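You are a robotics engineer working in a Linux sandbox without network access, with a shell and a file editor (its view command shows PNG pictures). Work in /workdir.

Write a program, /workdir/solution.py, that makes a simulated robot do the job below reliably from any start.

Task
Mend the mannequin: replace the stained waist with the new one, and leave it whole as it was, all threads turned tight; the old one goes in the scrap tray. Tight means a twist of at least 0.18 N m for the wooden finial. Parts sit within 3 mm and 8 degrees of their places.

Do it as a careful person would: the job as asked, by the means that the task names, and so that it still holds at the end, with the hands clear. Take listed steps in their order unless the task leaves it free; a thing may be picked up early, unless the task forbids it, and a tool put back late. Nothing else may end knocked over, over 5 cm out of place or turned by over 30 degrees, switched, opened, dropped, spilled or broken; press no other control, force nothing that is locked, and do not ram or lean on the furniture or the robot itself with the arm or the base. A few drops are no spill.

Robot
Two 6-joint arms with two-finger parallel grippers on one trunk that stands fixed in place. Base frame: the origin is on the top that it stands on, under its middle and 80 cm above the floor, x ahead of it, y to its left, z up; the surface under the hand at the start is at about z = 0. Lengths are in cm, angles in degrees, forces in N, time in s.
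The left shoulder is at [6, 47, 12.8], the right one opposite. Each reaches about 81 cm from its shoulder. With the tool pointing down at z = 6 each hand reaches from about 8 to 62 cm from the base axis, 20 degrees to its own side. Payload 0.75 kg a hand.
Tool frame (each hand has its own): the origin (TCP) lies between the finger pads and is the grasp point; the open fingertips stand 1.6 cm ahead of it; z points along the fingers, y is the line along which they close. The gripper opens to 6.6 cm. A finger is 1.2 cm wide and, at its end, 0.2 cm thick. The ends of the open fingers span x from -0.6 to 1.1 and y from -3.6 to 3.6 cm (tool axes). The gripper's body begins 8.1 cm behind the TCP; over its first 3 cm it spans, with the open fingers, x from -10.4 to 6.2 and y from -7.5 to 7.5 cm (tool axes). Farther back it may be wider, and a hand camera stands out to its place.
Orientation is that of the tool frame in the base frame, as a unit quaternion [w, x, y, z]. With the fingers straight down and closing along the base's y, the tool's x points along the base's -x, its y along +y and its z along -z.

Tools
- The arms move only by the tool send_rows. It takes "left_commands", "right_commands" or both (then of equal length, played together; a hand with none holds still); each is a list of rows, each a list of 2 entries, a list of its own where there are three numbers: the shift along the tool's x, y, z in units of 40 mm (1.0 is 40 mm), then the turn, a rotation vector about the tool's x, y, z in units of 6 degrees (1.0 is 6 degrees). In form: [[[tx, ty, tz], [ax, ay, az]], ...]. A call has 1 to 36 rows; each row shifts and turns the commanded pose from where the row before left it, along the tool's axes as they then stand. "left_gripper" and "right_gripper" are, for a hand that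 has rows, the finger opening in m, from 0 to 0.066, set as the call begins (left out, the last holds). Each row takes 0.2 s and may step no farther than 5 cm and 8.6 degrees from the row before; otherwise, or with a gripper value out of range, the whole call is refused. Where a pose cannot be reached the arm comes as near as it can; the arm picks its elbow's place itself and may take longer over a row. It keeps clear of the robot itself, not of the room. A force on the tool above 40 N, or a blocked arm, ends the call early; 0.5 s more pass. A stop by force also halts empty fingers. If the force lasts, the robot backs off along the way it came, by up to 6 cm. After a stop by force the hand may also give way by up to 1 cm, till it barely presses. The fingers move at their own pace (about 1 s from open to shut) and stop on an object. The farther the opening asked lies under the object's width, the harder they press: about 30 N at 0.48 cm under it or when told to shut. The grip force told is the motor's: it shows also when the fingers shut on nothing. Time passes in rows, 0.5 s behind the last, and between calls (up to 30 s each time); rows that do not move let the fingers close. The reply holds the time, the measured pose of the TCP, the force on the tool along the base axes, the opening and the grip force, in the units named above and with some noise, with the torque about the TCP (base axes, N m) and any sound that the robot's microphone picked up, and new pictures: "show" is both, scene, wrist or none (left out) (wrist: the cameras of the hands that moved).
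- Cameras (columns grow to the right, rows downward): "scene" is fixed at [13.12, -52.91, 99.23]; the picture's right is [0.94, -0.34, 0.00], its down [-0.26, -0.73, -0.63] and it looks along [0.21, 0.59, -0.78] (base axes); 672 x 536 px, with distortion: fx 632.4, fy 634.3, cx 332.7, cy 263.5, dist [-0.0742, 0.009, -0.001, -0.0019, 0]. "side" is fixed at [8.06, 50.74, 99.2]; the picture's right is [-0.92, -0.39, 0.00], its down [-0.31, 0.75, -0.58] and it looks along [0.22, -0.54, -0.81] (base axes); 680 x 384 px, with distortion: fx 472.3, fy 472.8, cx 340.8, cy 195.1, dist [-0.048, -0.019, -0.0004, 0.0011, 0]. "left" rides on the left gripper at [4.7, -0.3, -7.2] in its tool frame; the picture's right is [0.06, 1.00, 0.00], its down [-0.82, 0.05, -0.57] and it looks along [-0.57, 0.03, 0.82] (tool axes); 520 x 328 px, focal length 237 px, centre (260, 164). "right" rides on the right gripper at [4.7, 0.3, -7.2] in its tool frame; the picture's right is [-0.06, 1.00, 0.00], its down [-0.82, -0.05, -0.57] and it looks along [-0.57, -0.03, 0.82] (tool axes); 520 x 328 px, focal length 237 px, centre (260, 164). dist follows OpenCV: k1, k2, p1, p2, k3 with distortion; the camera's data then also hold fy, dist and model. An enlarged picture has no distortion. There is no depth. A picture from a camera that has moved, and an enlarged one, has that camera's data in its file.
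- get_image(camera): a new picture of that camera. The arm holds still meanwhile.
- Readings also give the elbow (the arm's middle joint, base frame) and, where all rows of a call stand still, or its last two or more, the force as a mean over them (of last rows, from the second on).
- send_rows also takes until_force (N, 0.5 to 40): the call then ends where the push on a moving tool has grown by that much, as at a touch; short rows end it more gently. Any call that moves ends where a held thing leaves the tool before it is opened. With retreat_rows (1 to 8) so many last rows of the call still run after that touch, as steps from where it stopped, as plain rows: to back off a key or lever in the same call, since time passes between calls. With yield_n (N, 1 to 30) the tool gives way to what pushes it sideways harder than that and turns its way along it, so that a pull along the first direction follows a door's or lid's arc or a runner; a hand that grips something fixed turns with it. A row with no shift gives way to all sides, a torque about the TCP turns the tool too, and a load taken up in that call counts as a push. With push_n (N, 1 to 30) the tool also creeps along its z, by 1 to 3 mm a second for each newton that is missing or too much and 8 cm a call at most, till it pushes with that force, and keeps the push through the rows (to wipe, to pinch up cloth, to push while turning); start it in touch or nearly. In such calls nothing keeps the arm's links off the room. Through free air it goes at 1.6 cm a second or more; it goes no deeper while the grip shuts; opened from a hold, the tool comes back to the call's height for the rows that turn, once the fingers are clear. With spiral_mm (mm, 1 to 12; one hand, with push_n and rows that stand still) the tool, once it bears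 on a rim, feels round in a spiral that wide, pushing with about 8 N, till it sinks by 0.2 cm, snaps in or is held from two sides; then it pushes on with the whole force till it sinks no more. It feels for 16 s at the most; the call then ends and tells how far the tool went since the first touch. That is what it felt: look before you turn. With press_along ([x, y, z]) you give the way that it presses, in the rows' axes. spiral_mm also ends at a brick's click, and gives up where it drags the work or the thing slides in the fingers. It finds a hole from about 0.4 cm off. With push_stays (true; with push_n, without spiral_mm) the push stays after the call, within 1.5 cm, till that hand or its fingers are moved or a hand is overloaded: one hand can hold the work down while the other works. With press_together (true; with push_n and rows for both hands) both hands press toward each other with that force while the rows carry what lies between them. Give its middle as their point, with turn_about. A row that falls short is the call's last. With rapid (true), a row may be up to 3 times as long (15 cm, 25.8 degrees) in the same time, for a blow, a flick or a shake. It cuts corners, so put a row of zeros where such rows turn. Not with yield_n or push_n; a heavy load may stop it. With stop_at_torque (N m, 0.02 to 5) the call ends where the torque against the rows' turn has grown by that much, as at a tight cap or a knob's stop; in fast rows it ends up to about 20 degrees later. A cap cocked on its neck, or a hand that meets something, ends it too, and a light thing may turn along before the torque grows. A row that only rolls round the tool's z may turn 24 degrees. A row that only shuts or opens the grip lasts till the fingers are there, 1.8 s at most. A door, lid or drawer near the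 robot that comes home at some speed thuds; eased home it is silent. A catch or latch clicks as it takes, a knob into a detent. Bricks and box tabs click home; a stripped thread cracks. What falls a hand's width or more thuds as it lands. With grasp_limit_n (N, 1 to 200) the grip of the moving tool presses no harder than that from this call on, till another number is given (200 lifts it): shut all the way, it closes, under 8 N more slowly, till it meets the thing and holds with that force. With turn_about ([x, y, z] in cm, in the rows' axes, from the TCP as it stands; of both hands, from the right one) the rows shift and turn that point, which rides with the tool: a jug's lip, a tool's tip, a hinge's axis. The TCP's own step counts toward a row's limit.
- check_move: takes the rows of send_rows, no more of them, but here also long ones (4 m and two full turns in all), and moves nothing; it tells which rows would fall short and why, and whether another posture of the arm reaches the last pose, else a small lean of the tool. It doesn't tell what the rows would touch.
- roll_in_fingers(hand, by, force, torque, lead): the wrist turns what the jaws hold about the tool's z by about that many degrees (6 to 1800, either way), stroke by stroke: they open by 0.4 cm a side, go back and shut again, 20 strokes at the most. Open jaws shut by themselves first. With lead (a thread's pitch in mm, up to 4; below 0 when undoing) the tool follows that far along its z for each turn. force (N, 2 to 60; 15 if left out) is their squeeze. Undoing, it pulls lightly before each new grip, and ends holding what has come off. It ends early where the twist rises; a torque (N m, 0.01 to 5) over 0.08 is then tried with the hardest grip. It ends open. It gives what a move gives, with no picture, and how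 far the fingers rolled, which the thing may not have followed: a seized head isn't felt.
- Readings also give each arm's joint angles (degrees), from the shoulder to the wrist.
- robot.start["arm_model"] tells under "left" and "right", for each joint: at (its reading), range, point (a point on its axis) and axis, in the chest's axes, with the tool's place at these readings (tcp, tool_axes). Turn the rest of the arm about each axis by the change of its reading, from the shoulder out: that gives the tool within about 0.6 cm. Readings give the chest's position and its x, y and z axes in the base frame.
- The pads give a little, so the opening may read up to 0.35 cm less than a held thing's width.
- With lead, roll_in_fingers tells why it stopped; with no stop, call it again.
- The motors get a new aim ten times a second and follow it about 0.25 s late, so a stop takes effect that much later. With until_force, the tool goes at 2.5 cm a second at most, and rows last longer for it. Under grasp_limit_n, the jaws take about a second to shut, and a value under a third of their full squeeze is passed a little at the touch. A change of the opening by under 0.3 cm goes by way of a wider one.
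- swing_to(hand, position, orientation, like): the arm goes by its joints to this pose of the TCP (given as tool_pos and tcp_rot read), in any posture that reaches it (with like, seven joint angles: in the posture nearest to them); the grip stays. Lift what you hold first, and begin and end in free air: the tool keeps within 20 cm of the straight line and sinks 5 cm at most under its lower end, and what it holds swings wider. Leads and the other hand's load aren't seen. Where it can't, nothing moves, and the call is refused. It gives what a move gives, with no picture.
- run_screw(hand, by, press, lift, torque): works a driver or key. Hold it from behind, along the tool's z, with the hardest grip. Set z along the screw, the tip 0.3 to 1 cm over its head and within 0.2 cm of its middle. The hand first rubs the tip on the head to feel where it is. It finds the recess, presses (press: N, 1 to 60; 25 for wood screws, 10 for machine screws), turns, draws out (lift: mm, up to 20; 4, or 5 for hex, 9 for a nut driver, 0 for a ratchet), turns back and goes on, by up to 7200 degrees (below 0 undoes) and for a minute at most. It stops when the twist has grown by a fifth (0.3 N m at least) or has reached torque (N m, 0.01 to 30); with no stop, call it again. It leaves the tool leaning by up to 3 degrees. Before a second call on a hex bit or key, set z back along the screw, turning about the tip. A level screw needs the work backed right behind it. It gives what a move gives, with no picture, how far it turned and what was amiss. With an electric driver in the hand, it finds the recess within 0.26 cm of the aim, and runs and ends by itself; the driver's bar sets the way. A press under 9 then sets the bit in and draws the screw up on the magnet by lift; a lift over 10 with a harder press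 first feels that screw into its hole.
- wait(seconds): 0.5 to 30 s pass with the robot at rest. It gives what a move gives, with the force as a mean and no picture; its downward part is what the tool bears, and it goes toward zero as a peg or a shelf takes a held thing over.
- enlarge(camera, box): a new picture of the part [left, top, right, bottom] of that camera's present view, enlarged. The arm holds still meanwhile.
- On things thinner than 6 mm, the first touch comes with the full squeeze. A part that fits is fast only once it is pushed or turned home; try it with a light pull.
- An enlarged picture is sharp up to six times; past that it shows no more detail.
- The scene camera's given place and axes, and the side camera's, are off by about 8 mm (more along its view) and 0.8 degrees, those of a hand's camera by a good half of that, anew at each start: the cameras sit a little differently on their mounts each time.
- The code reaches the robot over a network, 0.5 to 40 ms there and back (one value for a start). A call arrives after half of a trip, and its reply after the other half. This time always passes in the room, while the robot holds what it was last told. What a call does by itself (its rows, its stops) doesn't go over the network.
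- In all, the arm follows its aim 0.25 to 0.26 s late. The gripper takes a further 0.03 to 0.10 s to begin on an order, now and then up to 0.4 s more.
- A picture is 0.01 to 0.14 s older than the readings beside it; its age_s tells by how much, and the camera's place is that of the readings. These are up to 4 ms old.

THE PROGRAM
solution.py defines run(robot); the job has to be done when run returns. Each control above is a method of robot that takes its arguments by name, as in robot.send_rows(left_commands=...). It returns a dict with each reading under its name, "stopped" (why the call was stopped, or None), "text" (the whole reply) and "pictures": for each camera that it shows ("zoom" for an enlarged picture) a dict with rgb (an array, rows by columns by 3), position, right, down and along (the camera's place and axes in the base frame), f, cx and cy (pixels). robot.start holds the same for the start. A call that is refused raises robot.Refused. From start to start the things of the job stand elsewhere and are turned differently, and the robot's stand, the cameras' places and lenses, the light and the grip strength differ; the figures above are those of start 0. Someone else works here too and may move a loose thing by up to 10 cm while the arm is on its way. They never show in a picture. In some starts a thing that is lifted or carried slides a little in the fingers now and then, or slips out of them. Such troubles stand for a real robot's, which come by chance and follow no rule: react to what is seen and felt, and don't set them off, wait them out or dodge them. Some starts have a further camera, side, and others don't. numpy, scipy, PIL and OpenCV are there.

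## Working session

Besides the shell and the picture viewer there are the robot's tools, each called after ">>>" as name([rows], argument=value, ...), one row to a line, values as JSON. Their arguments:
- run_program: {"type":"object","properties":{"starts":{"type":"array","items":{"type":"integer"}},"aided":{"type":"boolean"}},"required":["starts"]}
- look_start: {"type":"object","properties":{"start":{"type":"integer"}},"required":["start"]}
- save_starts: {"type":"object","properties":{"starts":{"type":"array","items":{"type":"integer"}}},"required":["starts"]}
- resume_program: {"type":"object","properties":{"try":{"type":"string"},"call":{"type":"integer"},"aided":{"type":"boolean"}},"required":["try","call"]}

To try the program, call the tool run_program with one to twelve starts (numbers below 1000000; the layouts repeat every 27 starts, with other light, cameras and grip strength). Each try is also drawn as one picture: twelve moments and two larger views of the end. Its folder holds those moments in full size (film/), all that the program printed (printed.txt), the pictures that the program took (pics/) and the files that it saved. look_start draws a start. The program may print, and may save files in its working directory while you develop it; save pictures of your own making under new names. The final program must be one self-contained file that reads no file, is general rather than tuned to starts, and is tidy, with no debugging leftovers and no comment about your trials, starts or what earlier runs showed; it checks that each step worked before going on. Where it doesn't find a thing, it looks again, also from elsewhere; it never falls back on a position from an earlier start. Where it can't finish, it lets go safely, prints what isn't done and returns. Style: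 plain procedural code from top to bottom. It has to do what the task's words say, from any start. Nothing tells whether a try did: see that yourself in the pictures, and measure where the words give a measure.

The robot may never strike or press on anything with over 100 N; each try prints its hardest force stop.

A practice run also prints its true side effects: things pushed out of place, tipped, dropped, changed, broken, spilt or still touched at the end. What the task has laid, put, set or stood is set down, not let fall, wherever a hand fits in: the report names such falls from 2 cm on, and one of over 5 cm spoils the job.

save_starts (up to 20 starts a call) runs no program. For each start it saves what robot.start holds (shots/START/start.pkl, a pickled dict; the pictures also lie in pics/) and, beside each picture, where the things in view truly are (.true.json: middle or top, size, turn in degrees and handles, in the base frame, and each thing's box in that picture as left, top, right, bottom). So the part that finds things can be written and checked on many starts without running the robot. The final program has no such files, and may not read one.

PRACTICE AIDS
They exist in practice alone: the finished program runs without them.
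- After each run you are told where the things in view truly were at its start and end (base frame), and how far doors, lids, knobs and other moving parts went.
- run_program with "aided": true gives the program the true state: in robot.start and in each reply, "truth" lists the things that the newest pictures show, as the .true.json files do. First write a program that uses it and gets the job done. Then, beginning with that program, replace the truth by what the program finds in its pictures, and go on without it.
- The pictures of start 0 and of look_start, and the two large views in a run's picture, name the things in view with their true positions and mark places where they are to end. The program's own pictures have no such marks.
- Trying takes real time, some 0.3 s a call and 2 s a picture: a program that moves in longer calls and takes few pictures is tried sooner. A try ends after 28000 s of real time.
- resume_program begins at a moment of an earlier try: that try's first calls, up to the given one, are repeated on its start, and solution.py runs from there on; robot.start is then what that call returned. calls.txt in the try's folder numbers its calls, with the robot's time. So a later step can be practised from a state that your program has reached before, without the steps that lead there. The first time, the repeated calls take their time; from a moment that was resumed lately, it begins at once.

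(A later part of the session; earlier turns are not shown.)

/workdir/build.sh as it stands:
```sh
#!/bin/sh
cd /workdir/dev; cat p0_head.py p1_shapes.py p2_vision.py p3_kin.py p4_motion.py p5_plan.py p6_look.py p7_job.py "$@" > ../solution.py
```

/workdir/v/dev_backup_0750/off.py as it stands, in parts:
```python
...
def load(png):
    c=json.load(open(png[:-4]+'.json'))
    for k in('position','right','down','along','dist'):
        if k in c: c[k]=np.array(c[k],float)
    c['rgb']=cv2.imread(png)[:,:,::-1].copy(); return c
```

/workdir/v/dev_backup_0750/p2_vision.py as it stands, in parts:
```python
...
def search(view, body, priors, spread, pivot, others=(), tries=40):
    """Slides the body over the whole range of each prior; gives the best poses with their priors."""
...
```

```bash
cd /workdir && sed -n 640,696p runs/033_start180/log.txt | cut -c1-250
```

```text
[708 t1347] grasp left finial -> 2.84
[709 t1349]    STOPPED stopped in row 5 (left hand): the torque grew by the amount asked; the commanded pose is now the measured one []
[709 t1349]       sweep -24 t6 0.10 Tz -0.19 F [0.5 4.2 0.1] g 2.83 rise -0.21 [ 0.07  0.02 -0.02]
[710 t1350] stroke left -> (True, 10, -130)
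[711 t1350]    #139 look_at_stand left stand 0.71 [ 0.02  0.02 -0.07] [ 0.6 -0.7 -0.1] 0.4s stand [21.2, 5.1, 13.0] y-82.0 t0
[711 t1350]    #140 measure_height left finial 0.85 [-0.02  0.03 -0.07] [-0.  0.  0.] 0.1s finial [21.2, 5.1, 26.5] y124.0 t0
[711 t1350] measure_height left finial -> (np.float64(0.1), 'finial [21.2, 5.1, 26.5] y124.0 t0 | stand [21.2, 5.1, 13.0] y-82.0 t0')
[713 t1354]       glide take_hold z27.1 [0.03 0.06 0.13] 0.5 F [ 1.2 -2.3  5. ] g 4.63
[714 t1355] grasp left finial -> 2.74
[715 t1362]       sweep -40 t6 -0.32 Tz 0.46 F [-3.9  3.1  0.3] g 2.72 rise -0.16 [-0.03 -0.03  0.1 ]
[716 t1363] stroke left -> (False, 200, -40)
[717 t1363]    #141 look_at_stand left stand 0.62 [-0.05 -0.03  0.1 ] [-0.3 -0.4 -0.4] 0.4s stand [21.2, 5.1, 13.0] y-82.0 t0
[717 t1363]    #142 measure_height left finial 0.88 [-0.03  0.03 -0.  ] [0. 0. 0.] 0.1s finial [21.2, 5.1, 26.5] y94.0 t0
[717 t1363] measure_height left finial -> (np.float64(0.1), 'finial [21.2, 5.1, 26.5] y94.0 t0 | stand [21.2, 5.1, 13.0] y-82.0 t0')
[719 t1367]       glide take_hold z27.1 [-0.02 -0.02  0.17] 0.4 F [-0.2  0.8  2. ] g 4.63
[720 t1368] grasp left finial -> 2.72
[721 t1370]    STOPPED stopped in row 3 (left hand): the torque grew by the amount asked; the commanded pose is now the measured one []
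[721 t1370]       sweep -5 t6 0.18 Tz -0.25 F [ 1.   0.4 -2.4] g 2.72 rise -0.28 [ 0.07 -0.08 -0.04]
[722 t1370] stroke left -> (True, 200, -40)
[723 t1370]    #143 look_at_stand left stand 0.65 [-0.    0.05  0.  ] [-0.1 -0.  -0.3] 0.6s stand [21.2, 5.1, 13.0] y-82.0 t0
[723 t1370]    #144 measure_height left finial 0.87 [-0.04  0.01 -0.05] [ 0.1 -0.   0. ] 0.1s finial [21.2, 5.1, 26.5] y94.0 t0
[723 t1370] measure_height left finial -> (np.float64(0.05), 'finial [21.2, 5.1, 26.5] y94.0 t0 | stand [21.2, 5.1, 13.0] y-82.0 t0')
[724 t1372] grasp left finial -> 2.72
[725 t1379]    MOVED bust since 724 [21.0, 5.1, 17.3] -82.0 -> [20.3, 5.3, 17.3] -89.0 tilt 0
[725 t1379]    MOVED neck since 724 [21.3, 5.0, 23.7] -82.0 -> [20.5, 5.2, 23.7] -89.0 tilt 0
[725 t1379]       sweep -40 t6 -0.22 Tz 0.26 F [-3.3 -1.9 -0.8] g 2.63 rise -0.26 [-0.73 -0.46 -0.03]
[726 t1380] stroke left -> (False, 200, -40)
[727 t1380]    #145 look_at_stand left stand 0.52 [-0.68  0.05 -0.1 ] [ 0.5  0.3 -0.8] 0.3s stand [20.5, 5.2, 13.0] y-88.0 t0
[727 t1380]    #146 measure_height left finial 0.77 [-0.08  0.04  0.1 ] [ 0.  -0.1  0. ] 0.1s finial [20.5, 5.2, 26.5] y82.0 t0
[727 t1380] measure_height left finial -> (np.float64(0.16), 'finial [20.5, 5.2, 26.5] y82.0 t0 | stand [20.5, 5.2, 13.0] y-88.0 t0')
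[729 t1384] grasp left finial -> 2.77
[730 t1386]    STOPPED stopped in row 5 (left hand): the torque grew by the amount asked; the commanded pose is now the measured one []
[730 t1386]       sweep -11 t6 0.14 Tz -0.21 F [1.3 0.4 0.7] g 2.68 rise -0.28 [-0.05 -0.16 -0.08]
[731 t1387] stroke left -> (True, 200, -40)
[732 t1387]    #147 look_at_stand left stand 0.49 [-0.07  0.03 -0.02] [-0.1 -0.7 -1.4] 0.5s stand [20.5, 5.2, 13.0] y-88.0 t0
[732 t1387]    #148 look_at_stand left stand 0.64 [-0.09  0.02  0.08] [-0.3 -0.2 -6.1] 0.6s stand [20.5, 5.2, 13.0] y-88.0 t0
[732 t1387]    #149 measure_height left finial 0.79 [-0.08 -0.01 -0.03] [-0. -0.  0.] 0.1s finial [20.5, 5.2, 26.5] y82.0 t0
[732 t1387] measure_height left finial -> (np.float64(0.13), 'finial [20.5, 5.2, 26.5] y82.0 t0 | stand [20.5, 5.2, 13.0] y-88.0 t0')
[734 t1390] grasp left finial -> 2.77
[735 t1393]    STOPPED stopped in row 5 (left hand): the torque grew by the amount asked; the commanded pose is now the measured one []
[735 t1393]       sweep -12 t6 0.11 Tz -0.2 F [ 1.2 -2.1 -0.4] g 2.72 rise -0.14 [-0.03 -0.19  0.08]
[736 t1394] stroke left -> (True, 200, -40)
[737 t1394]    #150 look_at_stand left stand 0.49 [-0.04  0.02 -0.01] [ 0.  -0.4 -1.3] 0.4s stand [20.5, 5.2, 13.0] y-88.0 t0
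[737 t1394]    #151 look_at_stand left stand 0.64 [-0.1  -0.    0.09] [-0.4 -0.1 -5.6] 0.6s stand [20.5, 5.2, 13.0] y-88.0 t0
[737 t1394]    #152 measure_height left finial 0.78 [-0.09 -0.01 -0.02] [-0.   0.1  0. ] 0.1s finial [20.5, 5.2, 26.5] y82.0 t0
[737 t1394] measure_height left finial -> (np.float64(0.11), 'finial [20.5, 5.2, 26.5] y82.0 t0 | stand [20.5, 5.2, 13.0] y-88.0 t0')
[739 t1397] grasp left finial -> 2.77
[740 t1400]    STOPPED stopped in row 6 (left hand): the torque grew by the amount asked; the commanded pose is now the measured one []
[740 t1400]       sweep -11 t6 0.20 Tz -0.33 F [0.8 1.  0.3] g 2.66 rise -0.26 [-0.06 -0.19 -0.09]
[741 t1400] stroke left -> (True, 200, -40)
[742 t1400]    #153 look_at_stand left stand 0.49 [-0.06  0.01  0.  ] [-0.3 -0.3 -1.3] 0.5s stand [20.5, 5.2, 13.0] y-88.0 t0
[742 t1400]    #154 look_at_stand left stand 0.63 [-0.13 -0.07  0.06] [-0.4  0.  -5.6] 0.6s stand [20.5, 5.2, 13.0] y-88.0 t0
[742 t1400]    #155 measure_height left finial 0.81 [-0.08 -0.   -0.01] [-0.  0.  0.] 0.1s finial [20.5, 5.2, 26.5] y81.0 t0
[742 t1400] measure_height left finial -> (np.float64(0.1), 'finial [20.5, 5.2, 26.5] y81.0 t0 | stand [20.5, 5.2, 13.0] y-88.0 t0')
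[744 t1404]       glide draw_back z29.3 [-0.06  0.06 -0.07] 0.5 F [ 0.2 -1.2 -4.6] g 6.16
[746 t1407]       glide draw_back z34.5 [-0.07  0.09  0.22] 0.4 F [-0.3  0.6 -5.8] g 6.55
[746 t1407] STEP scrap stained waist
```

```bash
cd /workdir && sed -n 620,758p runs/033_start176/log.txt | cut -c1-230
```

```text
[655 t1249] grasp right finial -> 2.8
[656 t1255]       sweep -129 t6 -0.05 Tz 0.15 F [ -4.1 -14.   -6.2] g 2.71 rise -0.22 [ 0.06 -0.02 -0.15]
[657 t1256] stroke right -> (False, 10, -130)
[658 t1256]    #152 look_at_stand right stand 0.47 [-0.05  0.02  0.05] [-0.1 -0.1  0.1] 0.3s stand [32.0, -4.0, 13.0] y-90.0 t0
[658 t1256]    #153 look_at_stand right stand 0.47 [-0.01 -0.01  0.04] [-0.2 -0.2  0.1] 0.7s stand [32.0, -4.0, 13.0] y-90.0 t0
[658 t1256]    #154 measure_height right finial 0.73 [ 0.03 -0.06 -0.08] [ 0.1 -0.  -0. ] 0.1s finial [32.0, -4.0, 26.6] y66.0 t0
[658 t1256] measure_height right finial -> (np.float64(0.13), 'finial [32.0, -4.0, 26.6] y66.0 t0 | stand [32.0, -4.0, 13.0] y-90.0 t0')
[660 t1264] grasp right finial -> 2.82
[661 t1270]       sweep -129 t6 -0.04 Tz 0.16 F [ -5.1 -15.3  -6.1] g 2.74 rise -0.27 [ 0.12 -0.04 -0.2 ]
[662 t1272] stroke right -> (False, 10, -130)
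[664 t1279] grasp right finial -> 2.84
[665 t1288]       sweep -130 t6 -0.09 Tz 0.2 F [ -6.5 -14.2  -0.3] g 2.84 rise -0.23 [ 0.02 -0.   -0.18]
[666 t1289] stroke right -> (False, 10, -130)
[667 t1289]    #155 look_at_stand right stand 0.46 [-0.02  0.02 -0.01] [-0.2 -0.3 -0.1] 0.4s stand [32.0, -4.0, 13.0] y-90.0 t0
[667 t1289]    #156 look_at_stand right stand 0.46 [ 0.05 -0.02 -0.01] [-0.2 -0.3 -0.2] 1.1s stand [32.0, -4.0, 13.0] y-90.0 t0
[667 t1289]    #157 measure_height right finial 0.77 [ 0.02 -0.06 -0.06] [ 0.2  0.  -0. ] 0.2s finial [32.0, -4.0, 26.5] y154.0 t0
[667 t1289] measure_height right finial -> (np.float64(0.07), 'finial [32.0, -4.0, 26.5] y154.0 t0 | stand [32.0, -4.0, 13.0] y-90.0 t0')
[669 t1298] grasp right finial -> 2.77
[670 t1301]    STOPPED stopped in row 7 (right hand): the torque grew by the amount asked; the commanded pose is now the measured one []
[670 t1301]       sweep -36 t6 0.02 Tz -0.05 F [-4.2 -7.5 -7.8] g 2.72 rise -0.36 [-0.13  0.17 -0.07]
[671 t1302] stroke right -> (True, 10, -130)
[672 t1302]    #158 look_at_stand right stand 0.44 [-0.19  0.16  0.02] [-0.2 -0.6  0.1] 0.5s stand [32.0, -4.0, 13.0] y-90.0 t0
[672 t1302]    #159 look_at_stand right stand 0.44 [-0.04  0.1  -0.02] [-0.4 -0.7 -0. ] 0.7s stand [32.0, -4.0, 13.0] y-90.0 t0
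[672 t1302]    #160 measure_height right finial 0.80 [ 0.1  -0.03  0.01] [-0.   0.2  0. ] 0.1s finial [32.0, -4.0, 26.5] y123.0 t0
[672 t1302] measure_height right finial -> (np.float64(0.09), 'finial [32.0, -4.0, 26.5] y123.0 t0 | stand [32.0, -4.0, 13.0] y-90.0 t0')
[674 t1306]       glide take_hold z27.0 [-0.2  -0.13  0.31] 0.2 F [-1.4 -3.  -0.6] g 4.62
[675 t1307] grasp right finial -> 2.77
[676 t1311]       sweep -39 t6 -0.05 Tz 0.17 F [-3.1 -9.9 -7.4] g 2.77 rise 0.10 [ 0.05 -0.14  0.27]
[677 t1312] stroke right -> (False, 200, -40)
[678 t1312]    #161 look_at_stand right stand 0.45 [ 0.05 -0.05 -0.03] [ 0. -0.  0.] 0.5s stand [32.0, -4.0, 13.0] y-90.0 t0
[678 t1312]    #162 look_at_stand right stand 0.45 [ 0.06 -0.03 -0.03] [ 0.1 -0.   0. ] 0.7s stand [32.0, -4.0, 13.0] y-90.0 t0
[678 t1312]    #163 measure_height right finial 0.68 [ 0.06 -0.07 -0.02] [ 0.1  0.2 -0. ] 0.1s finial [32.0, -4.0, 26.5] y83.0 t0
[678 t1312] measure_height right finial -> (np.float64(0.06), 'finial [32.0, -4.0, 26.5] y83.0 t0 | stand [32.0, -4.0, 13.0] y-90.0 t0')
[680 t1317]       glide take_hold z27.0 [0.04 0.05 0.08] 0.1 F [-5.1 -7.7 -2.9] g 4.57
[681 t1318] grasp right finial -> 2.71
[682 t1322]       sweep -39 t6 -0.20 Tz 0.27 F [-2.2 -7.8 -1.3] g 2.71 rise -0.17 [ 0.16 -0.   -0.01]
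[683 t1323] stroke right -> (False, 200, -40)
[684 t1323]    #164 look_at_stand right stand 0.46 [ 0.04 -0.04 -0.04] [ 0.1 -0.1 -0.2] 0.5s stand [32.1, -4.0, 13.0] y-90.0 t0
[684 t1323]    #165 look_at_stand right stand 0.46 [ 0.04 -0.   -0.03] [ 0.2 -0.  -0.3] 0.8s stand [32.1, -4.0, 13.0] y-90.0 t0
[684 t1323]    #166 measure_height right finial 0.72 [ 0.07 -0.08  0.01] [ 0.   0.1 -0. ] 0.1s finial [32.1, -4.0, 26.5] y44.0 t0
[684 t1323] measure_height right finial -> (np.float64(0.07), 'finial [32.1, -4.0, 26.5] y44.0 t0 | stand [32.1, -4.0, 13.0] y-90.0 t0')
[686 t1328] grasp right finial -> 2.68
[687 t1329]    STOPPED stopped in row 3 (right hand): the torque grew by the amount asked; the commanded pose is now the measured one []
[687 t1329]       sweep -1 t6 0.16 Tz -0.2 F [-3.6 -6.1 -3. ] g 2.69 rise -0.19 [-0.04 -0.01  0.05]
[688 t1330] stroke right -> (True, 200, -40)
[689 t1330]    #167 look_at_stand right stand 0.44 [-0.06 -0.02  0.11] [0.1 0.2 0.1] 0.5s stand [32.1, -4.0, 13.0] y-90.0 t0
[689 t1330]    #168 look_at_stand right stand 0.44 [-0.11  0.    0.12] [0.2 0.2 0.1] 0.6s stand [32.1, -4.0, 13.0] y-90.0 t0
[689 t1330]    #169 measure_height right finial 0.82 [ 0.06 -0.01 -0.05] [ 0.   0.2 -0. ] 0.1s finial [32.1, -4.0, 26.5] y42.0 t0
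[689 t1330] measure_height right finial -> (np.float64(0.02), 'finial [32.1, -4.0, 26.5] y42.0 t0 | stand [32.1, -4.0, 13.0] y-90.0 t0')
[690 t1333] grasp right finial -> 2.69
[691 t1334]    STOPPED stopped in row 3 (right hand): the torque grew by the amount asked; the commanded pose is now the measured one []
[691 t1334]       sweep -3 t6 0.20 Tz -0.24 F [-4.  -5.1 -2. ] g 2.69 rise -0.23 [ 0.01 -0.13  0.01]
[692 t1335] stroke right -> (True, 200, -40)
[693 t1335]    #170 look_at_stand right stand 0.43 [-0.02 -0.06  0.12] [0.1 0.2 0.1] 0.4s stand [32.1, -4.0, 13.0] y-90.0 t0
[693 t1335]    #171 look_at_stand right stand 0.43 [-0.06 -0.03  0.12] [0.1 0.2 0.2] 0.6s stand [32.1, -4.0, 13.0] y-90.0 t0
[693 t1335]    #172 measure_height right finial 0.77 [ 0.07 -0.   -0.04] [ 0.1  0.3 -0. ] 0.1s finial [32.1, -4.0, 26.5] y41.0 t0
[693 t1335] measure_height right finial -> (np.float64(-0.02), 'finial [32.1, -4.0, 26.5] y41.0 t0 | stand [32.1, -4.0, 13.0] y-90.0 t0')
[694 t1337] grasp right finial -> 2.72
[695 t1340]    STOPPED stopped in row 6 (right hand): the torque grew by the amount asked; the commanded pose is now the measured one []
[695 t1340]       sweep -12 t6 0.13 Tz -0.13 F [-2.8 -5.4 -7.7] g 2.71 rise -0.22 [-0.54  0.33 -0.04]
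[696 t1341] stroke right -> (True, 200, -40)
[697 t1341]    #173 look_at_stand right stand 0.28 [-0.65  0.43  0.1 ] [ 0.  -0.1 -1.4] 0.5s stand [31.5, -3.5, 13.0] y-96.0 t0
[697 t1341] SETBACK the mannequin is not where it was ['put_on', 'screw_on', 'measure_height', 'look_at_stand']
[701 t1348]       glide draw_back z29.3 [ 0.06 -0.06  0.32] 0.7 F [-1.8 -3.1 -5.7] g 6.22
[703 t1352]       glide draw_back z34.4 [ 0.07 -0.03 -0.02] 0.1 F [ -6.5 -11.5  -9.6] g 6.6
[707 t1357]    #174 spot scene stand 0.67 [ 1.06 -1.41  0.17] [-0.1 -0.  -6.3] 2.8s stand [31.5, -3.5, 13.0] y-96.0 t0
[707 t1357] faced_by_tape stand -> -96
[707 t1357] find stand -> (array([32.14, -3.51,  0.  ]), -96, 'stand [31.5, -3.5, 13.0] y-96.0 t0')
[709 t1366]    #175 look_at_stand left stand 0.58 [ 0.05 -0.28  0.1 ] [-0.1 -0.2  0.6] 0.9s stand [31.5, -3.5, 13.0] y-96.0 t0
[711 t1372]    #176 look_at_stand left stand 0.60 [0.11 0.13 0.05] [ 0.  -0.1 -0.8] 0.9s stand [31.5, -3.5, 13.0] y-96.0 t0
[711 t1372] acquaint left -> [-0.25  0.23 -0.09  1.52 -0.79  1.62  0.04 -0.08  0.09]
[714 t1381]    #177 look_at_stand right stand 0.42 [0.14 0.23 0.12] [0.3 0.3 0.3] 0.7s stand [31.5, -3.5, 13.0] y-96.0 t0
[716 t1386]    #178 look_at_stand right stand 0.42 [-0.06 -0.17  0.1 ] [ 0.5  0.9 -0.2] 0.7s stand [31.5, -3.5, 13.0] y-96.0 t0
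[716 t1386]    #179 look_at_stand right stand 0.42 [-0.2  -0.13 -0.02] [ 0.5  1.  -0.2] 0.8s stand [31.5, -3.5, 13.0] y-96.0 t0
[716 t1386] acquaint right -> [-2.31  0.26  0.24  6.39 -1.99  0.13 -0.22 -0.82  0.25]
[723 t1399]    #180 look_at_stand right stand 0.43 [ 0.22 -0.   -0.3 ] [ 0.1 -0.1  0.2] 0.5s stand [31.5, -3.5, 13.0] y-96.0 t0
[723 t1399]    #181 look_at_stand right stand 0.44 [ 0.27  0.05 -0.33] [ 0.1 -0.1  0.3] 0.5s stand [31.5, -3.5, 13.0] y-96.0 t0
[724 t1401]       glide approach z33.5 [-0.02 -0.06  0.22] 0.5 F [ 7.1 14.  10.5] g 6.6
[725 t1403]       glide approach z30.2 [-0.03 -0.22  0.71] 0.7 F [-4.  -6.1 -4.1] g 6.6
[726 t1403]    #182 look_at_stand right stand 0.45 [ 0.1   0.06 -0.19] [0.  0.2 0.1] 0.4s stand [31.5, -3.5, 13.0] y-96.0 t0
[726 t1403]    #183 look_at_stand right stand 0.45 [ 0.03  0.07 -0.21] [-0.   0.3  0.3] 0.6s stand [31.5, -3.5, 13.0] y-96.0 t0
[727 t1406]       glide settle z26.9 [ 0.04 -0.   -0.02] 0.2 F [-2.7 -3.8 -0.3] g 6.6
[727 t1406] reach_for_finial -> ('right', np.float64(58.99564615323266), 65)
[728 t1406]    #184 look_at_stand right stand 0.40 [-0.06 -0.05  0.03] [-0.1 -0.3  0.2] 0.3s stand [31.5, -3.5, 13.0] y-96.0 t0
[728 t1406]    #185 look_at_stand right stand 0.40 [-0.01 -0.11  0.03] [-0.2 -0.3  0.3] 0.6s stand [31.5, -3.5, 13.0] y-96.0 t0
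[728 t1406]    #186 measure_height right finial 0.70 [ 0.03 -0.01  0.03] [ 0.   0.2 -0. ] 0.1s finial [31.5, -3.5, 26.5] y33.0 t0
[728 t1406] measure_height right finial -> (np.float64(0.01), 'finial [31.5, -3.5, 26.5] y33.0 t0 | stand [31.5, -3.5, 13.0] y-96.0 t0')
[730 t1414] grasp right finial -> 2.86
[731 t1417]    STOPPED stopped in row 7 (right hand): the torque grew by the amount asked; the commanded pose is now the measured one []
[731 t1417]       sweep -41 t6 0.01 Tz -0.02 F [-4.6 -6.6 -8.4] g 2.74 rise -0.32 [-0.09  0.05 -0.15]
[732 t1418] stroke right -> (True, 10, -130)
[733 t1418]    #187 look_at_stand right stand 0.45 [-0.11  0.02 -0.03] [-0.2 -0.5  0.2] 0.3s stand [31.5, -3.5, 13.0] y-96.0 t0
[733 t1418]    #188 look_at_stand right stand 0.45 [ 0.02 -0.03 -0.04] [-0.3 -0.6  0.3] 0.6s stand [31.5, -3.5, 13.0] y-96.0 t0
[733 t1418]    #189 measure_height right finial 0.80 [ 0.06 -0.01  0.03] [-0.   0.2 -0. ] 0.1s finial [31.5, -3.5, 26.5] y16.0 t0
[733 t1418] measure_height right finial -> (np.float64(0.04), 'finial [31.5, -3.5, 26.5] y16.0 t0 | stand [31.5, -3.5, 13.0] y-96.0 t0')
[735 t1422] grasp right finial -> 2.76
[736 t1423]    STOPPED stopped in row 3 (right hand): the torque grew by the amount asked; the commanded pose is now the measured one []
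[736 t1423]       sweep -3 t6 0.16 Tz -0.21 F [-1.4 -0.6 -0.3] g 2.77 rise -0.20 [0.04 0.04 0.05]
[737 t1424] stroke right -> (True, 200, -40)
[738 t1424]    #190 look_at_stand right stand 0.47 [-0.03 -0.06  0.06] [-0.  -0.3  0.8] 0.6s stand [31.5, -3.5, 13.0] y-96.0 t0
[738 t1424]    #191 look_at_stand right stand 0.47 [ 0.04 -0.06  0.05] [-0.  -0.3  1.2] 0.9s stand [31.5, -3.5, 13.0] y-96.0 t0
[738 t1424]    #192 measure_height right finial 0.77 [ 0.06  0.   -0.08] [ 0.1  0.2 -0. ] 0.2s finial [31.5, -3.5, 26.5] y16.0 t0
[738 t1424] measure_height right finial -> (np.float64(-0.04), 'finial [31.5, -3.5, 26.5] y16.0 t0 | stand [31.5, -3.5, 13.0] y-96.0 t0')
[739 t1427] grasp right finial -> 2.77
[740 t1431]       sweep -39 t6 -0.38 Tz 0.51 F [ 1.3 -3.   0.8] g 2.72 rise -0.13 [ 0.29 -0.07 -0.05]
[741 t1432] stroke right -> (False, 200, -40)
[742 t1432]    #193 look_at_stand right stand 0.45 [ 0.11 -0.17 -0.13] [-0.2 -0.3 -1.1] 0.5s stand [31.6, -3.7, 13.0] y-98.0 t0
[742 t1432]    #194 look_at_stand right stand 0.46 [ 0.15 -0.22 -0.07] [-0.1 -0.3 -1.7] 1.0s stand [31.6, -3.7, 13.0] y-98.0 t0
[742 t1432]    #195 measure_height right finial 0.73 [ 0.06 -0.07  0.12] [ 0.   0.1 -0. ] 0.2s finial [31.6, -3.7, 26.5] y14.0 t0
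[742 t1432] measure_height right finial -> (np.float64(0.09), 'finial [31.6, -3.7, 26.5] y14.0 t0 | stand [31.6, -3.7, 13.0] y-98.0 t0')
[744 t1437] grasp right finial -> 2.72
[745 t1438]    STOPPED stopped in row 3 (right hand): the torque grew by the amount asked; the commanded pose is now the measured one []
[745 t1438]       sweep -2 t6 0.04 Tz -0.06 F [-1.8 -2.4 -0.6] g 2.74 rise -0.28 [-0.01 -0.15 -0.05]
[746 t1439] stroke right -> (True, 200, -40)
[747 t1439]    #196 look_at_stand right stand 0.46 [-0.06 -0.04  0.15] [ 0.2 -0.2 -0.6] 0.6s stand [31.6, -3.7, 13.0] y-98.0 t0
[747 t1439]    #197 look_at_stand right stand 0.46 [0.01 0.   0.14] [ 0.2 -0.3 -0.9] 0.9s stand [31.6, -3.7, 13.0] y-98.0 t0
[747 t1439]    #198 measure_height right finial 0.78 [ 0.07 -0.01 -0.11] [ 0.1  0.4 -0. ] 0.2s finial [31.6, -3.7, 26.5] y14.0 t0
[747 t1439] measure_height right finial -> (np.float64(-0.02), 'finial [31.6, -3.7, 26.5] y14.0 t0 | stand [31.6, -3.7, 13.0] y-98.0 t0')
[748 t1442] grasp right finial -> 2.74
[749 t1443]    STOPPED stopped in row 3 (right hand): the torque grew by the amount asked; the commanded pose is now the measured one []
[749 t1443]       sweep -3 t6 0.06 Tz -0.06 F [-2.2 -4.3 -1. ] g 2.75 rise -0.28 [ 0.01 -0.24 -0.03]
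[750 t1444] stroke right -> (True, 200, -40)
[751 t1444]    #199 look_at_stand right stand 0.45 [-0.01 -0.04  0.08] [ 0.1 -0.2 -0.5] 0.4s stand [31.6, -3.7, 13.0] y-98.0 t0
[751 t1444]    #200 look_at_stand right stand 0.45 [ 0.06 -0.01  0.07] [ 0.1 -0.3 -0.8] 0.6s stand [31.6, -3.7, 13.0] y-98.0 t0
[751 t1444]    #201 measure_height right finial 0.79 [ 0.06 -0.01 -0.  ] [ 0.1  0.3 -0. ] 0.1s finial [31.6, -3.7, 26.5] y14.0 t0
[751 t1444] measure_height right finial -> (np.float64(-0.03), 'finial [31.6, -3.7, 26.5] y14.0 t0 | stand [31.6, -3.7, 13.0] y-98.0 t0')
[752 t1446]       glide take_hold z26.9 [-0.1  -0.07 -0.02] 0.5 F [ -6.6 -10.3  -6.3] g 4.66
[753 t1447] grasp right finial -> 2.74
[754 t1448]    STOPPED stopped in row 3 (right hand): the torque grew by the amount asked; the commanded pose is now the measured one []
[754 t1448]       sweep -2 t6 -0.00 Tz -0.02 F [-3.9 -6.3 -4.9] g 2.74 rise -0.27 [ 0.04 -0.11 -0.04]
[755 t1450] stroke right -> (True, 200, -40)
[756 t1450]    #202 look_at_stand right stand 0.46 [ 0.   -0.07  0.04] [ 0.1 -0.1 -0.4] 0.4s stand [31.6, -3.7, 13.0] y-98.0 t0
[756 t1450]    #203 look_at_stand right stand 0.46 [ 0.03 -0.02  0.06] [ 0.3 -0.1 -0.6] 0.6s stand [31.6, -3.7, 13.0] y-98.0 t0
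[756 t1450]    #204 measure_height right finial 0.76 [ 0.06 -0.01 -0.01] [ 0.1  0.4 -0. ] 0.1s finial [31.6, -3.7, 26.5] y14.0 t0
[756 t1450] measure_height right finial -> (np.float64(-0.04), 'finial [31.6, -3.7, 26.5] y14.0 t0 | stand [31.6, -3.7, 13.0] y-98.0 t0')
[758 t1453]       glide draw_back z29.2 [-0.08 -0.05 -0.48] 1.0 F [ 0.3  1.1 -5.3] g 6.24
[760 t1456]       glide draw_back z34.4 [0.1  0.03 0.28] 0.5 F [ -6.  -10.4 -10.6] g 6.6
[760 t1456] STEP scrap stained waist
[763 t1461] find_on_post tray -> False
```

View /workdir/runs/033_start180/film.png

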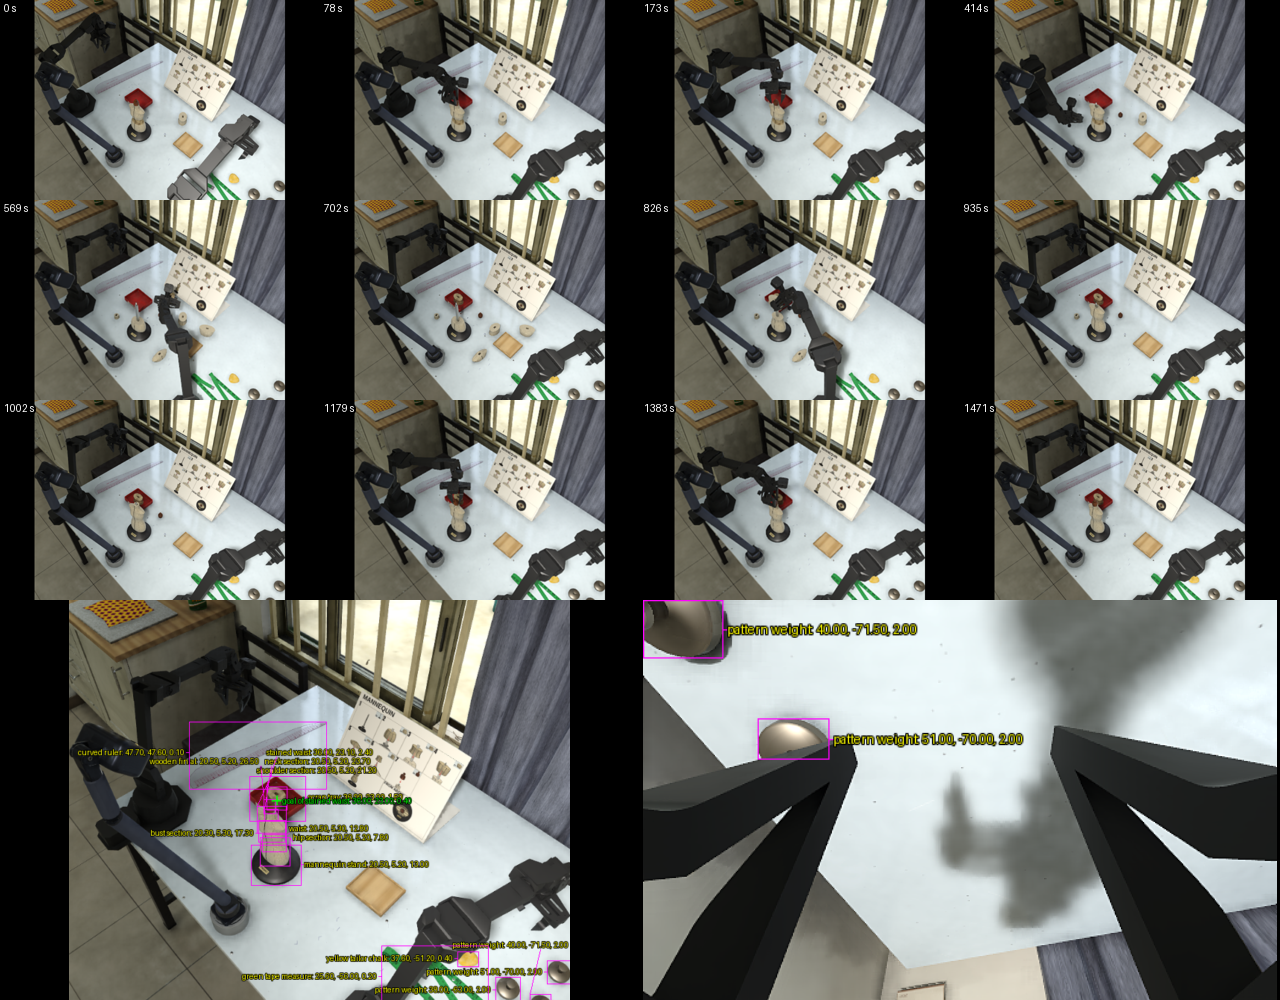

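```bash
cd /workdir && ls runs/033_start180 runs/033_start180/film; python3 - <<'E'
import json,glob
f=sorted(glob.glob('shots/*/pics/*scene*.true.json'))[0]
d=json.load(open(f)); print(f); 
print({k:v for k,v in d.items() if k!='things'} if isinstance(d,dict) else '')
for e in (d['things'] if isinstance(d,dict) else d): print(json.dumps(e)[:420])
E
```

```text
runs/033_start180:
calls.txt
film
film.png
log.pkl
log.txt
pics
printed.txt
solution.py
st0.pkl
st158.pkl
st191.pkl
st225.pkl
st261.pkl
st32.pkl
st338.pkl
st429.pkl
st484.pkl
st538.pkl
st586.pkl
st746.pkl

runs/033_start180/film:
00_0s.png
01_78s.png
02_173s.png
03_414s.png
04_569s.png
05_702s.png
06_826s.png
07_935s.png
08_1002s.png
09_1179s.png
10_1383s.png
11_1471s.png
shots/0/pics/000_scene.true.json
{'time_s': 0.0}
{"name": "mannequin stand", "centre": [32.0, -4.0, 13.0], "size": [14.4, 14.4, 26.0], "yaw": -90.0, "tilt": 0, "foot_top_z": [0.0, 26.1], "box": [300, 349, 384, 422]}
{"name": "hip section", "centre": [32.0, -4.0, 7.8], "size": [9.6, 6.6, 6.0], "yaw": -90.0, "tilt": 0, "foot_top_z": [4.8, 10.8], "box": [321, 339, 363, 394]}
{"name": "waist", "centre": [48.0, -23.3, 2.0], "size": [7.6, 5.4, 4.0], "yaw": 91.0, "tilt": 0, "foot_top_z": [0.0, 4.0], "box": [455, 423, 497, 475]}
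{"name": "bust section", "centre": [31.8, -4.0, 17.3], "size": [9.0, 5.6, 5.0], "yaw": -90.0, "tilt": 0, "foot_top_z": [14.8, 19.8], "box": [320, 312, 362, 358]}
{"name": "shoulder section", "centre": [32.0, -4.0, 21.2], "size": [10.4, 4.8, 2.8], "yaw": -90.0, "tilt": 0, "foot_top_z": [19.8, 22.6], "box": [324, 288, 362, 345]}
{"name": "neck section", "centre": [32.0, -4.0, 23.7], "size": [3.6, 3.2, 2.2], "yaw": -90.0, "tilt": 0, "foot_top_z": [22.6, 24.8], "box": [332, 304, 354, 321]}
{"name": "wooden finial", "centre": [32.0, -4.0, 26.5], "size": [2.9, 2.9, 3.4], "yaw": -90.0, "tilt": 0, "foot_top_z": [24.8, 28.2], "box": [334, 285, 354, 310]}
{"name": "stained waist", "centre": [32.0, -4.0, 12.8], "size": [7.6, 5.4, 4.0], "yaw": -90.0, "tilt": 0, "foot_top_z": [10.8, 14.8], "box": [325, 340, 360, 372]}
{"name": "scrap tray", "top": [36.0, 18.0, 0.4], "size": [14.0, 11.0], "yaw": -90.0}
{"name": "yellow tailor chalk", "centre": [37.6, -56.2, 0.4], "size": [5.3, 5.5, 0.8], "yaw": -70.0, "tilt": 0, "foot_top_z": [0.0, 0.8]}
{"name": "green tape measure", "centre": [25.6, -61.0, 0.2], "corners": [[31.2, -79.0, 1.0], [31.6, -45.8, 0.9], [22.4, -39.9, 1.4], [19.4, -79.3, 1.0]], "top_z": 2.0, "own_corners": [[21.7, -54.7, 0.0], [27.1, -51.8, 0.0], [25.3, -52.3, 0.0], [19.9, -55.3, 0.0]], "lies_open": 0.97}
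{"name": "curved ruler", "centre": [47.7, 42.6, 0.1], "size": [8.2, 56.0, 0.2], "yaw": -97.0, "tilt": 0, "foot_top_z": [0.0, 0.2], "box": [211, 171, 461, 219]}
{"name": "pattern weight", "centre": [38.0, -68.0, 2.0], "size": [5.6, 5.6, 3.9], "yaw": -90.0, "tilt": 0, "foot_top_z": [0.0, 3.9]}
{"name": "spare part board", "centre": [36.0, -25.0, 0.7], "size": [13.0, 11.0, 1.3], "yaw": -90.0, "tilt": 0, "foot_top_z": [0.0, 1.3], "box": [364, 437, 458, 540]}
{"name": "scrap tray", "centre": [36.0, 18.0, 1.5], "size": [15.0, 12.0, 3.0], "yaw": -90.0, "tilt": 0, "foot_top_z": [0.0, 3.0], "box": [283, 240, 363, 319]}
{"name": "pattern weight", "centre": [40.0, -76.5, 2.0], "size": [5.6, 5.6, 3.9], "yaw": -90.0, "tilt": 0, "foot_top_z": [0.0, 3.9]}
```

```bash
cd /workdir && cat > dev/k1.py <<'E'
import re,glob,sys,numpy as np
n=0; kinds={}
for f in sorted(glob.glob('runs/0[0-9][0-9]_start*/log.txt')):
    if int(f[5:8])<int(sys.argv[1]): continue
    prev=None; strokes=[]; step=''; out=[]; seen=False
    for l in open(f):
        if 'FINAL' in l: break
        m=re.search(r'STEP (.*)',l)
        if m: step=m[1]
        m=re.search(r'stroke \w+ -> \((\w)\w+, (\d+), (\S+)\)',l)
        if m:
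            strokes.append(m[1]+m[2]); k=(step,m[2]); kinds[k]=kinds.get(k,0)+1
        m=re.search(r'look_at_stand.* stand \[(\S+), (\S+), \S+\] y(\S+) t',l)
        if m:
            seen=True
            p=np.array(m.groups(),float)
            if prev is not None and (np.hypot(*(p-prev)[:2])>0.25 or abs(p-prev)[2]>2.5): out.append('%s %s %.1fcm %+ddeg'%(step,strokes,np.hypot(*(p-prev)[:2]),(p-prev)[2]))
            prev=p; strokes=[]
    n+=seen
    if out: print(f[5:17],*out,sep=' | ')
print(n,kinds)
E
python3 dev/k1.py 20; ls runs | cut -c1-3 | uniq -c | tail -16
```

```text
024_start135 | put_on finial ['T200'] 0.4cm -3deg
024_start139 | put_on finial ['F200'] 0.4cm -4deg
024_start140 | put_on finial ['F10', 'F10'] 1.1cm -9deg
025_start140 | put_on finial ['F200'] 0.6cm -5deg
033_start176 | put_on finial ['T200'] 0.8cm -6deg
033_start180 | put_on finial ['F200'] 0.7cm -6deg
54 {('take_off finial', '200'): 51, ('take_off finial', '10'): 936, ('put_on finial', '10'): 831, ('put_on finial', '200'): 149}
     12 018
     12 019
      1 020
      1 021
      1 022
      6 023
     12 024
      3 025
      6 026
     12 027
      1 028
      1 029
      1 030
      1 031
     12 032
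     12 033
```

```bash
cd /workdir && ./build.sh && sed -n 1,330p solution.py
```

```text
"""Mends the mannequin: its stained waist is changed for the new one.

The finial is unscrewed, the sections above the waist are lifted off the post and set on the bare table, and the
stained waist goes into the scrap tray. Then the new waist and the sections go back, and the finial is screwed tight.
Things are found by fitting their outlines to the pictures, and each arm learns its own error from how its camera
shows the mannequin.
"""
import cv2
import numpy as np
from scipy.sparse.csgraph import dijkstra
from scipy.spatial.transform import Rotation

UP = np.array([0.0, 0.0, 1.0])


class Setback(Exception):
    """A step did not go as it should."""


# ---------------------------------------------------------------- poses (4 x 4, cm and degrees)

def turn(vector):
    return Rotation.from_rotvec(np.radians(np.array(vector, float))).as_matrix()


def turn_of(matrix):
    return np.degrees(Rotation.from_matrix(matrix).as_rotvec())


def pose(place=(0, 0, 0), axes=np.eye(3)):
    result = np.eye(4)
    result[:3, :3], result[:3, 3] = axes, place
    return result


def upright(x, y, z, yaw):
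    return pose([x, y, z], turn([0, 0, yaw]))


def shifted(frame, shift):
    return pose(frame[:3, 3] + shift, frame[:3, :3])


def inverse(frame):
    return pose(-frame[:3, :3].T @ frame[:3, 3], frame[:3, :3].T)


def carry(frame, points):
    return np.asarray(points, float) @ frame[:3, :3].T + frame[:3, 3]


def unit(vector):
    return vector / (np.linalg.norm(vector, axis=-1, keepdims=True) + 1e-12)


def wrap(angle):
    return (angle + 180) % 360 - 180


def heading(vector):
    return np.degrees(np.arctan2(vector[1], vector[0]))


def yaw_of(frame):
    return heading(frame[:3, 0])


def tilt_of(frame):
    return np.degrees(np.arccos(np.clip(frame[2, 2], -1, 1)))


def levelled(frame, pivot):
    """The frame set upright about one of its points."""
    axes = turn([0, 0, yaw_of(frame)])
    return pose(carry(frame, pivot) - axes @ pivot, axes)


def offset(frame, other):
    """The shift and the turn that take the other pose to this one."""
    return np.r_[frame[:3, 3] - other[:3, 3], turn_of(frame[:3, :3] @ other[:3, :3].T)]


def gap(one, other):
    """The distance and the angle between two poses."""
    return np.linalg.norm(offset(one, other).reshape(2, 3), axis=1)


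def between(start, end, step, angle=6):
    """Evenly spaced poses on the straight way from one pose to another, the first left out."""
    count = int(np.ceil(max(1, *gap(start, end) / [step, angle])))
    whole = offset(end, start)
    return [stepped(start, share * whole, start[:3, 3]) for share in np.arange(1, count + 1) / count]


def stepped(frame, step, pivot):
    """The frame turned by step[3:] about the pivot and shifted by step[:3]."""
    axes = turn(step[3:])
    return pose(pivot + step[:3] - axes @ pivot, axes) @ frame


# ---------------------------------------------------------------- the things' shapes

EDGE, CREASE, SEAM, TAPE = range(4)
SEAMS = [(-90, TAPE)] + [(angle, SEAM) for angle in (0, 180, -127.5, -52.5, 52.5, 127.5)]
FINGERTIP = 1.6
COLOURS = {
    "cloth": [(-1.6, 1), (0.14, 0.37), (0.03, 0.17)],
    "stained": [(-2.0, 1), (0.24, 0.65), (0.05, 0.26)],
    "wood": [(-2.4, -0.5), (0.25, 1.1), (0.17, 0.66)],
    "red": [(-2.0, 0.3), (0.55, 2), (0.66, 2)],
    "black": [(-4, -0.85), (-0.2, 0.3), (-0.15, 0.2)],
    "bare": [(-0.8, 0.5), (-0.13, 0.12), (-0.08, 0.07)],
}


def corners(half_x, half_y, z):
    return np.array([(half_x, half_y, z), (-half_x, half_y, z), (-half_x, -half_y, z), (half_x, -half_y, z)])


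def rectangle(half_x, half_y, z, normal):
    points = corners(half_x, half_y, z)
    return [(points[i - 1], points[i], normal, normal) for i in range(4)]


def bar(*levels):
    """The edges of a bar through rectangles (half sizes and height), each with the normals of its two faces."""
    rims = [corners(*level) for level in levels]
    faces = [[unit(np.cross(low[i] - low[i - 1], high[i] - low[i])) for i in range(4)]
             for low, high in zip(rims, rims[1:])]
    faces = [[-UP] * 4] + faces + [[UP] * 4]
    edges = [(rim[i - 1], rim[i], below[i], above[i])
             for rim, below, above in zip(rims, faces, faces[1:]) for i in range(4)]
    return edges + [(low[i - 1], high[i - 1], face[i], face[i - 1])
                    for low, high, face in zip(rims, rims[1:], faces[1:]) for i in range(4)]


def ringed(rings, colour):
    """A shape from its rings: height, half length, half depth, offset toward the back.

    Its blocks (middle and half sizes, with round ends) enclose it."""
    rings = np.array(rings, float)
    blocks = [(0, (low[3] + high[3]) / 2, (low[0] + high[0]) / 2, *np.maximum(low, high)[1:3], (high[0] - low[0]) / 2)
              for low, high in zip(rings, rings[1:])]
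    shape = {"rings": rings, "blocks": blocks, "size": (*rings[:, 1:3].max(0), rings[-1, 0])}
    return {**shape, "colour": colour} if colour else shape


def section(rings, colour="cloth"):
    bore = rectangle(0.74, 0.49, 0, -UP) + rectangle(0.74, 0.49, rings[-1][0], UP)
    return {**ringed(rings, colour), "seams": SEAMS, "edges": bore}


def turned(profile, colour):
    return ringed([(z, radius, radius, 0) for z, radius in profile], colour)


def open_box(half_x, half_y, height, colour):
    walls = [(side * half_x, 0, height / 2, 0.2, half_y, height / 2) for side in (1, -1)]
    walls += [(0, side * half_y, height / 2, half_x, 0.2, height / 2) for side in (1, -1)]
    return {"edges": bar((half_x - 0.15, half_y - 0.15, 0.1), (half_x - 0.05, half_y - 0.05, height)),
            "colour": colour, "blocks": walls, "size": (half_x, half_y, height)}


def post_above(low):
    """The shapes that show of the stand's post above a height: the bar with its taper, and the stud."""
    stud = turned([(24.8, 0.28), (25.88, 0.28), (POST_TOP, 0.2)], None)
    post = {"edges": bar((0.7, 0.45, low), (0.7, 0.45, 24.05), (0.3, 0.3, 24.8))[4:] if low < 24 else [],
            "blocks": [(0, 0, 12.4, 0.8, 0.6, 12.4)]}
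    return [post, stud]


def fingers(opening):
    """The outline of the fingertips in the tool's frame."""
    edges = []
    for side in (1, -1):
        tips = np.array([(1.36, 1.23, -0.73), (0.92, 0.02, 1.6), (-0.06, -0.01, 1.51), (-1.3, 0.35, -1.95)])
        tips[:, 1] = side * (tips[:, 1] + opening / 2)
        edges += [(tips[i], tips[i + 1], UP, -UP) for i in range(3)]
    return {"edges": edges}


WAIST = [(0, 3.83, 2.72, 0), (1.55, 3.28, 2.38, 0), (2.56, 3.3, 2.38, 0), (4, 3.58, 2.47, 0)]
SHAPES = {
    "base": turned([(0, 7.18), (0.82, 7.17), (1, 6.2), (1.3, 4.6), (1.8, 2)], "black"),
    "hip": section([(0, 4.63, 3.11, 0), (2.28, 4.87, 3.37, 0), (4.31, 4.52, 3.08, 0), (6, 3.83, 2.72, 0)]),
    "stained waist": section(WAIST, "stained"),
    "new waist": section(WAIST),
    "bust": section([(0, 3.6, 2.47, 0), (1.5, 4.02, 2.66, -0.13), (2.62, 4.25, 2.95, -0.36), (5, 4.57, 2.46, 0)]),
    "shoulder": section([(0, 4.56, 2.47, 0), (1.6, 5.27, 2.04, 0), (2.8, 1.81, 1.6, 0)]),
    "neck": section([(0, 1.81, 1.6, 0), (0.88, 1.5, 1.48, 0), (2.2, 1.45, 1.45, 0)]),
    "finial": turned([(0, 1.45), (1.33, 1.45), (1.74, 1.31), (2.2, 0.55), (2.48, 0.56), (2.76, 0.74),
                      (3.15, 0.6), (3.4, 0.13)], "wood"),
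    "tray": open_box(7.5, 6, 3, "red"),
}
SEAT = {"hip": 4.8, "stained waist": 10.8, "new waist": 10.8, "bust": 14.8, "shoulder": 19.8, "neck": 22.6,
        "finial": 24.8}
POST_TOP = 26.0


# ---------------------------------------------------------------- pictures

PLANES = np.float32([[0.35, 1, 1], [0.45, 0, -1], [0.2, -1, 0]])


def view_of(picture):
    """A picture with its camera's data and its logarithmic planes: light, red less blue, red less green."""
    frame = pose(picture["position"], np.stack([picture[k] for k in ("right", "down", "along")], 1))
    frame[:3, :3] = Rotation.from_matrix(frame[:3, :3]).as_matrix()
    rgb = picture["rgb"].astype(np.float32) + 20
    return {"frame": frame, "f": np.array([picture["f"], picture.get("fy", picture["f"])]),
            "centre": np.array([picture["cx"], picture["cy"]]) - 0.5, "dist": picture.get("dist", np.zeros(5)),
            "rgb": rgb, "planes": np.log(rgb) @ PLANES, "size": np.array(rgb.shape[1::-1])}


def project(view, points):
    local = (np.asarray(points, float) - view["frame"][:3, 3]) @ view["frame"][:3, :3]
    flat = np.clip(local[..., :2] / np.maximum(local[..., 2:], 0.1), -1.6, 1.6)
    if np.any(view["dist"]):
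        k1, k2, p1, p2, _ = view["dist"]
        x, y = flat[..., 0], flat[..., 1]
        r2 = np.minimum(x * x + y * y, 1.2)
        scale = 1 + k1 * r2 + k2 * r2 * r2
        flat = np.stack([x * scale + 2 * p1 * x * y + p2 * (r2 + 2 * x * x),
                         y * scale + 2 * p2 * x * y + p1 * (r2 + 2 * y * y)], -1)
    return view["centre"] + view["f"] * flat


def in_picture(view, pixels, margin=2):
    return np.all((pixels > margin) & (pixels < view["size"] - 1 - margin), -1)


def sample(image, pixels):
    """The image's values at a two-dimensional array of pixel positions."""
    return cv2.remap(image, pixels.astype(np.float32), None, cv2.INTER_LINEAR,
                     borderMode=cv2.BORDER_REPLICATE)


def pixels_per_cm(view, point):
    return view["f"][0] / max(1.0, (point - view["frame"][:3, 3]) @ view["frame"][:3, 2])


# ---------------------------------------------------------------- what a shape looks like

def surface(shape, level, angle):
    """Points on a stack of rings; level counts the rings from the foot, angle goes round."""
    rings = shape["rings"]
    z, a, b, bulge = (np.interp(level, np.arange(len(rings)), column) for column in rings.T)
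    x, y = np.cos(angle), np.sin(angle)
    return np.stack(np.broadcast_arrays(a * x, b * y + bulge * np.abs(y), z), -1)


def skin(shape):
    """Points all round the rings of a shape."""
    return surface(shape, np.arange(len(shape["rings"]))[:, None], np.radians(np.arange(0, 360, 15))).reshape(-1, 3)


def facing(shape, level, angle, eye):
    """The cosine between the surface's normal and the line of sight."""
    point = surface(shape, level, angle)
    normal = np.cross(surface(shape, level, angle + 1e-3) - point, surface(shape, level + 1e-3, angle) - point)
    return np.sum(unit(normal * 1e6) * unit(eye - point), -1)


def contains(shape, points, margin):
    z, a, b, bulge = shape["rings"].T
    height = points[..., 2]
    x = points[..., 0] / np.maximum(np.interp(height, z, a) - margin, 1e-3)
    depth = np.interp(height, z, b) + np.sign(points[..., 1]) * np.interp(height, z, bulge)
    y = points[..., 1] / np.maximum(depth - margin, 1e-3)
    return (height > z[0] + margin) & (height < z[-1] - margin) & (x * x + y * y < 1)


def ring_marks(shape, eye, spacing):
    """Level, angle, direction (0 upward, 1 round) and kind of the lines that show on a shape."""
    rings, marks = shape["rings"], []
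    last = len(rings) - 1
    count = int(np.clip(2 * np.pi * rings[:, 1:3].mean() / spacing, 24, 120))
    angles = (np.arange(count) + 0.5) * 2 * np.pi / count
    for band in range(last):
        count = max(1, int(np.linalg.norm(rings[band + 1, :3] - rings[band, :3]) / spacing))
        levels = band + (np.arange(count) + 0.5) / count
        cosine = facing(shape, levels[:, None], angles[None], eye)
        following = np.roll(cosine, -1, 1)
        for i, j in zip(*np.nonzero(cosine * following < 0)):
            share = cosine[i, j] / (cosine[i, j] - following[i, j])
            marks.append((levels[i], angles[j] + share * (angles[1] - angles[0]), 0, EDGE))
        for seam, kind in shape.get("seams", ()):
            shown = facing(shape, levels, np.radians(seam), eye) > 0.3
            marks += [(level, np.radians(seam), 0, kind) for level in levels[shown]]
    for ring in range(last + 1):
        below = facing(shape, ring - 0.01, angles, eye) > 0 if ring else np.full(len(angles), eye[2] < rings[0, 0])
        above = (facing(shape, ring + 0.01, angles, eye) > 0 if ring < last
                 else np.full(len(angles), eye[2] > rings[-1, 0]))
        every = max(1, int(rings[:, 1:3].mean() / max(rings[ring, 1:3].mean(), 0.1)))
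        marks += [(ring, angle, 1, EDGE) for angle in angles[below != above][::every]]
        if ring in (0, last):
            marks += [(ring, angle, 1, CREASE) for angle in angles[below & above][::every]]
    return np.array(marks, float).reshape(-1, 4)


def along_line(start, end, spacing):
    start, end = np.array(start, float), np.array(end, float)
    count = max(2, int(np.linalg.norm(end - start) / spacing))
    points = start + ((np.arange(count) + 0.5) / count)[:, None] * (end - start)
    return points, np.tile(unit(end - start), (count, 1))


def shape_lines(shape, eye, spacing):
    """Points, directions and kinds of the lines on a shape, in its own frame, seen from the eye."""
    pieces = []
    if "rings" in shape:
        level, angle, around, kind = ring_marks(shape, eye, spacing).T
        points = surface(shape, level, angle)
        ahead = surface(shape, level + 1e-3 * (1 - around), angle + 1e-3 * around)
        pieces.append((points, unit((ahead - points) * 1e3), kind))
    for start, end, one_side, other_side in shape.get("edges", ()):
        sight = unit(eye - np.array(start))
        shown = [sight @ side > 0.02 for side in (one_side, other_side)]
        if any(shown):
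            points, directions = along_line(start, end, spacing / 2)
            pieces.append((points, directions, np.full(len(points), CREASE if all(shown) else EDGE)))
    if not pieces:
        return np.zeros((0, 3)), np.zeros((0, 3)), np.zeros(0)
    return tuple(np.concatenate(column) for column in zip(*pieces))


def hidden(points, eye, screens):
    """Which points lie behind one of the screens, each a shape with its pose."""
    reach = np.linalg.norm(eye - points, axis=1)
    steps = np.geomspace(0.12, np.minimum(0.95 * reach, 45), 48).T
```

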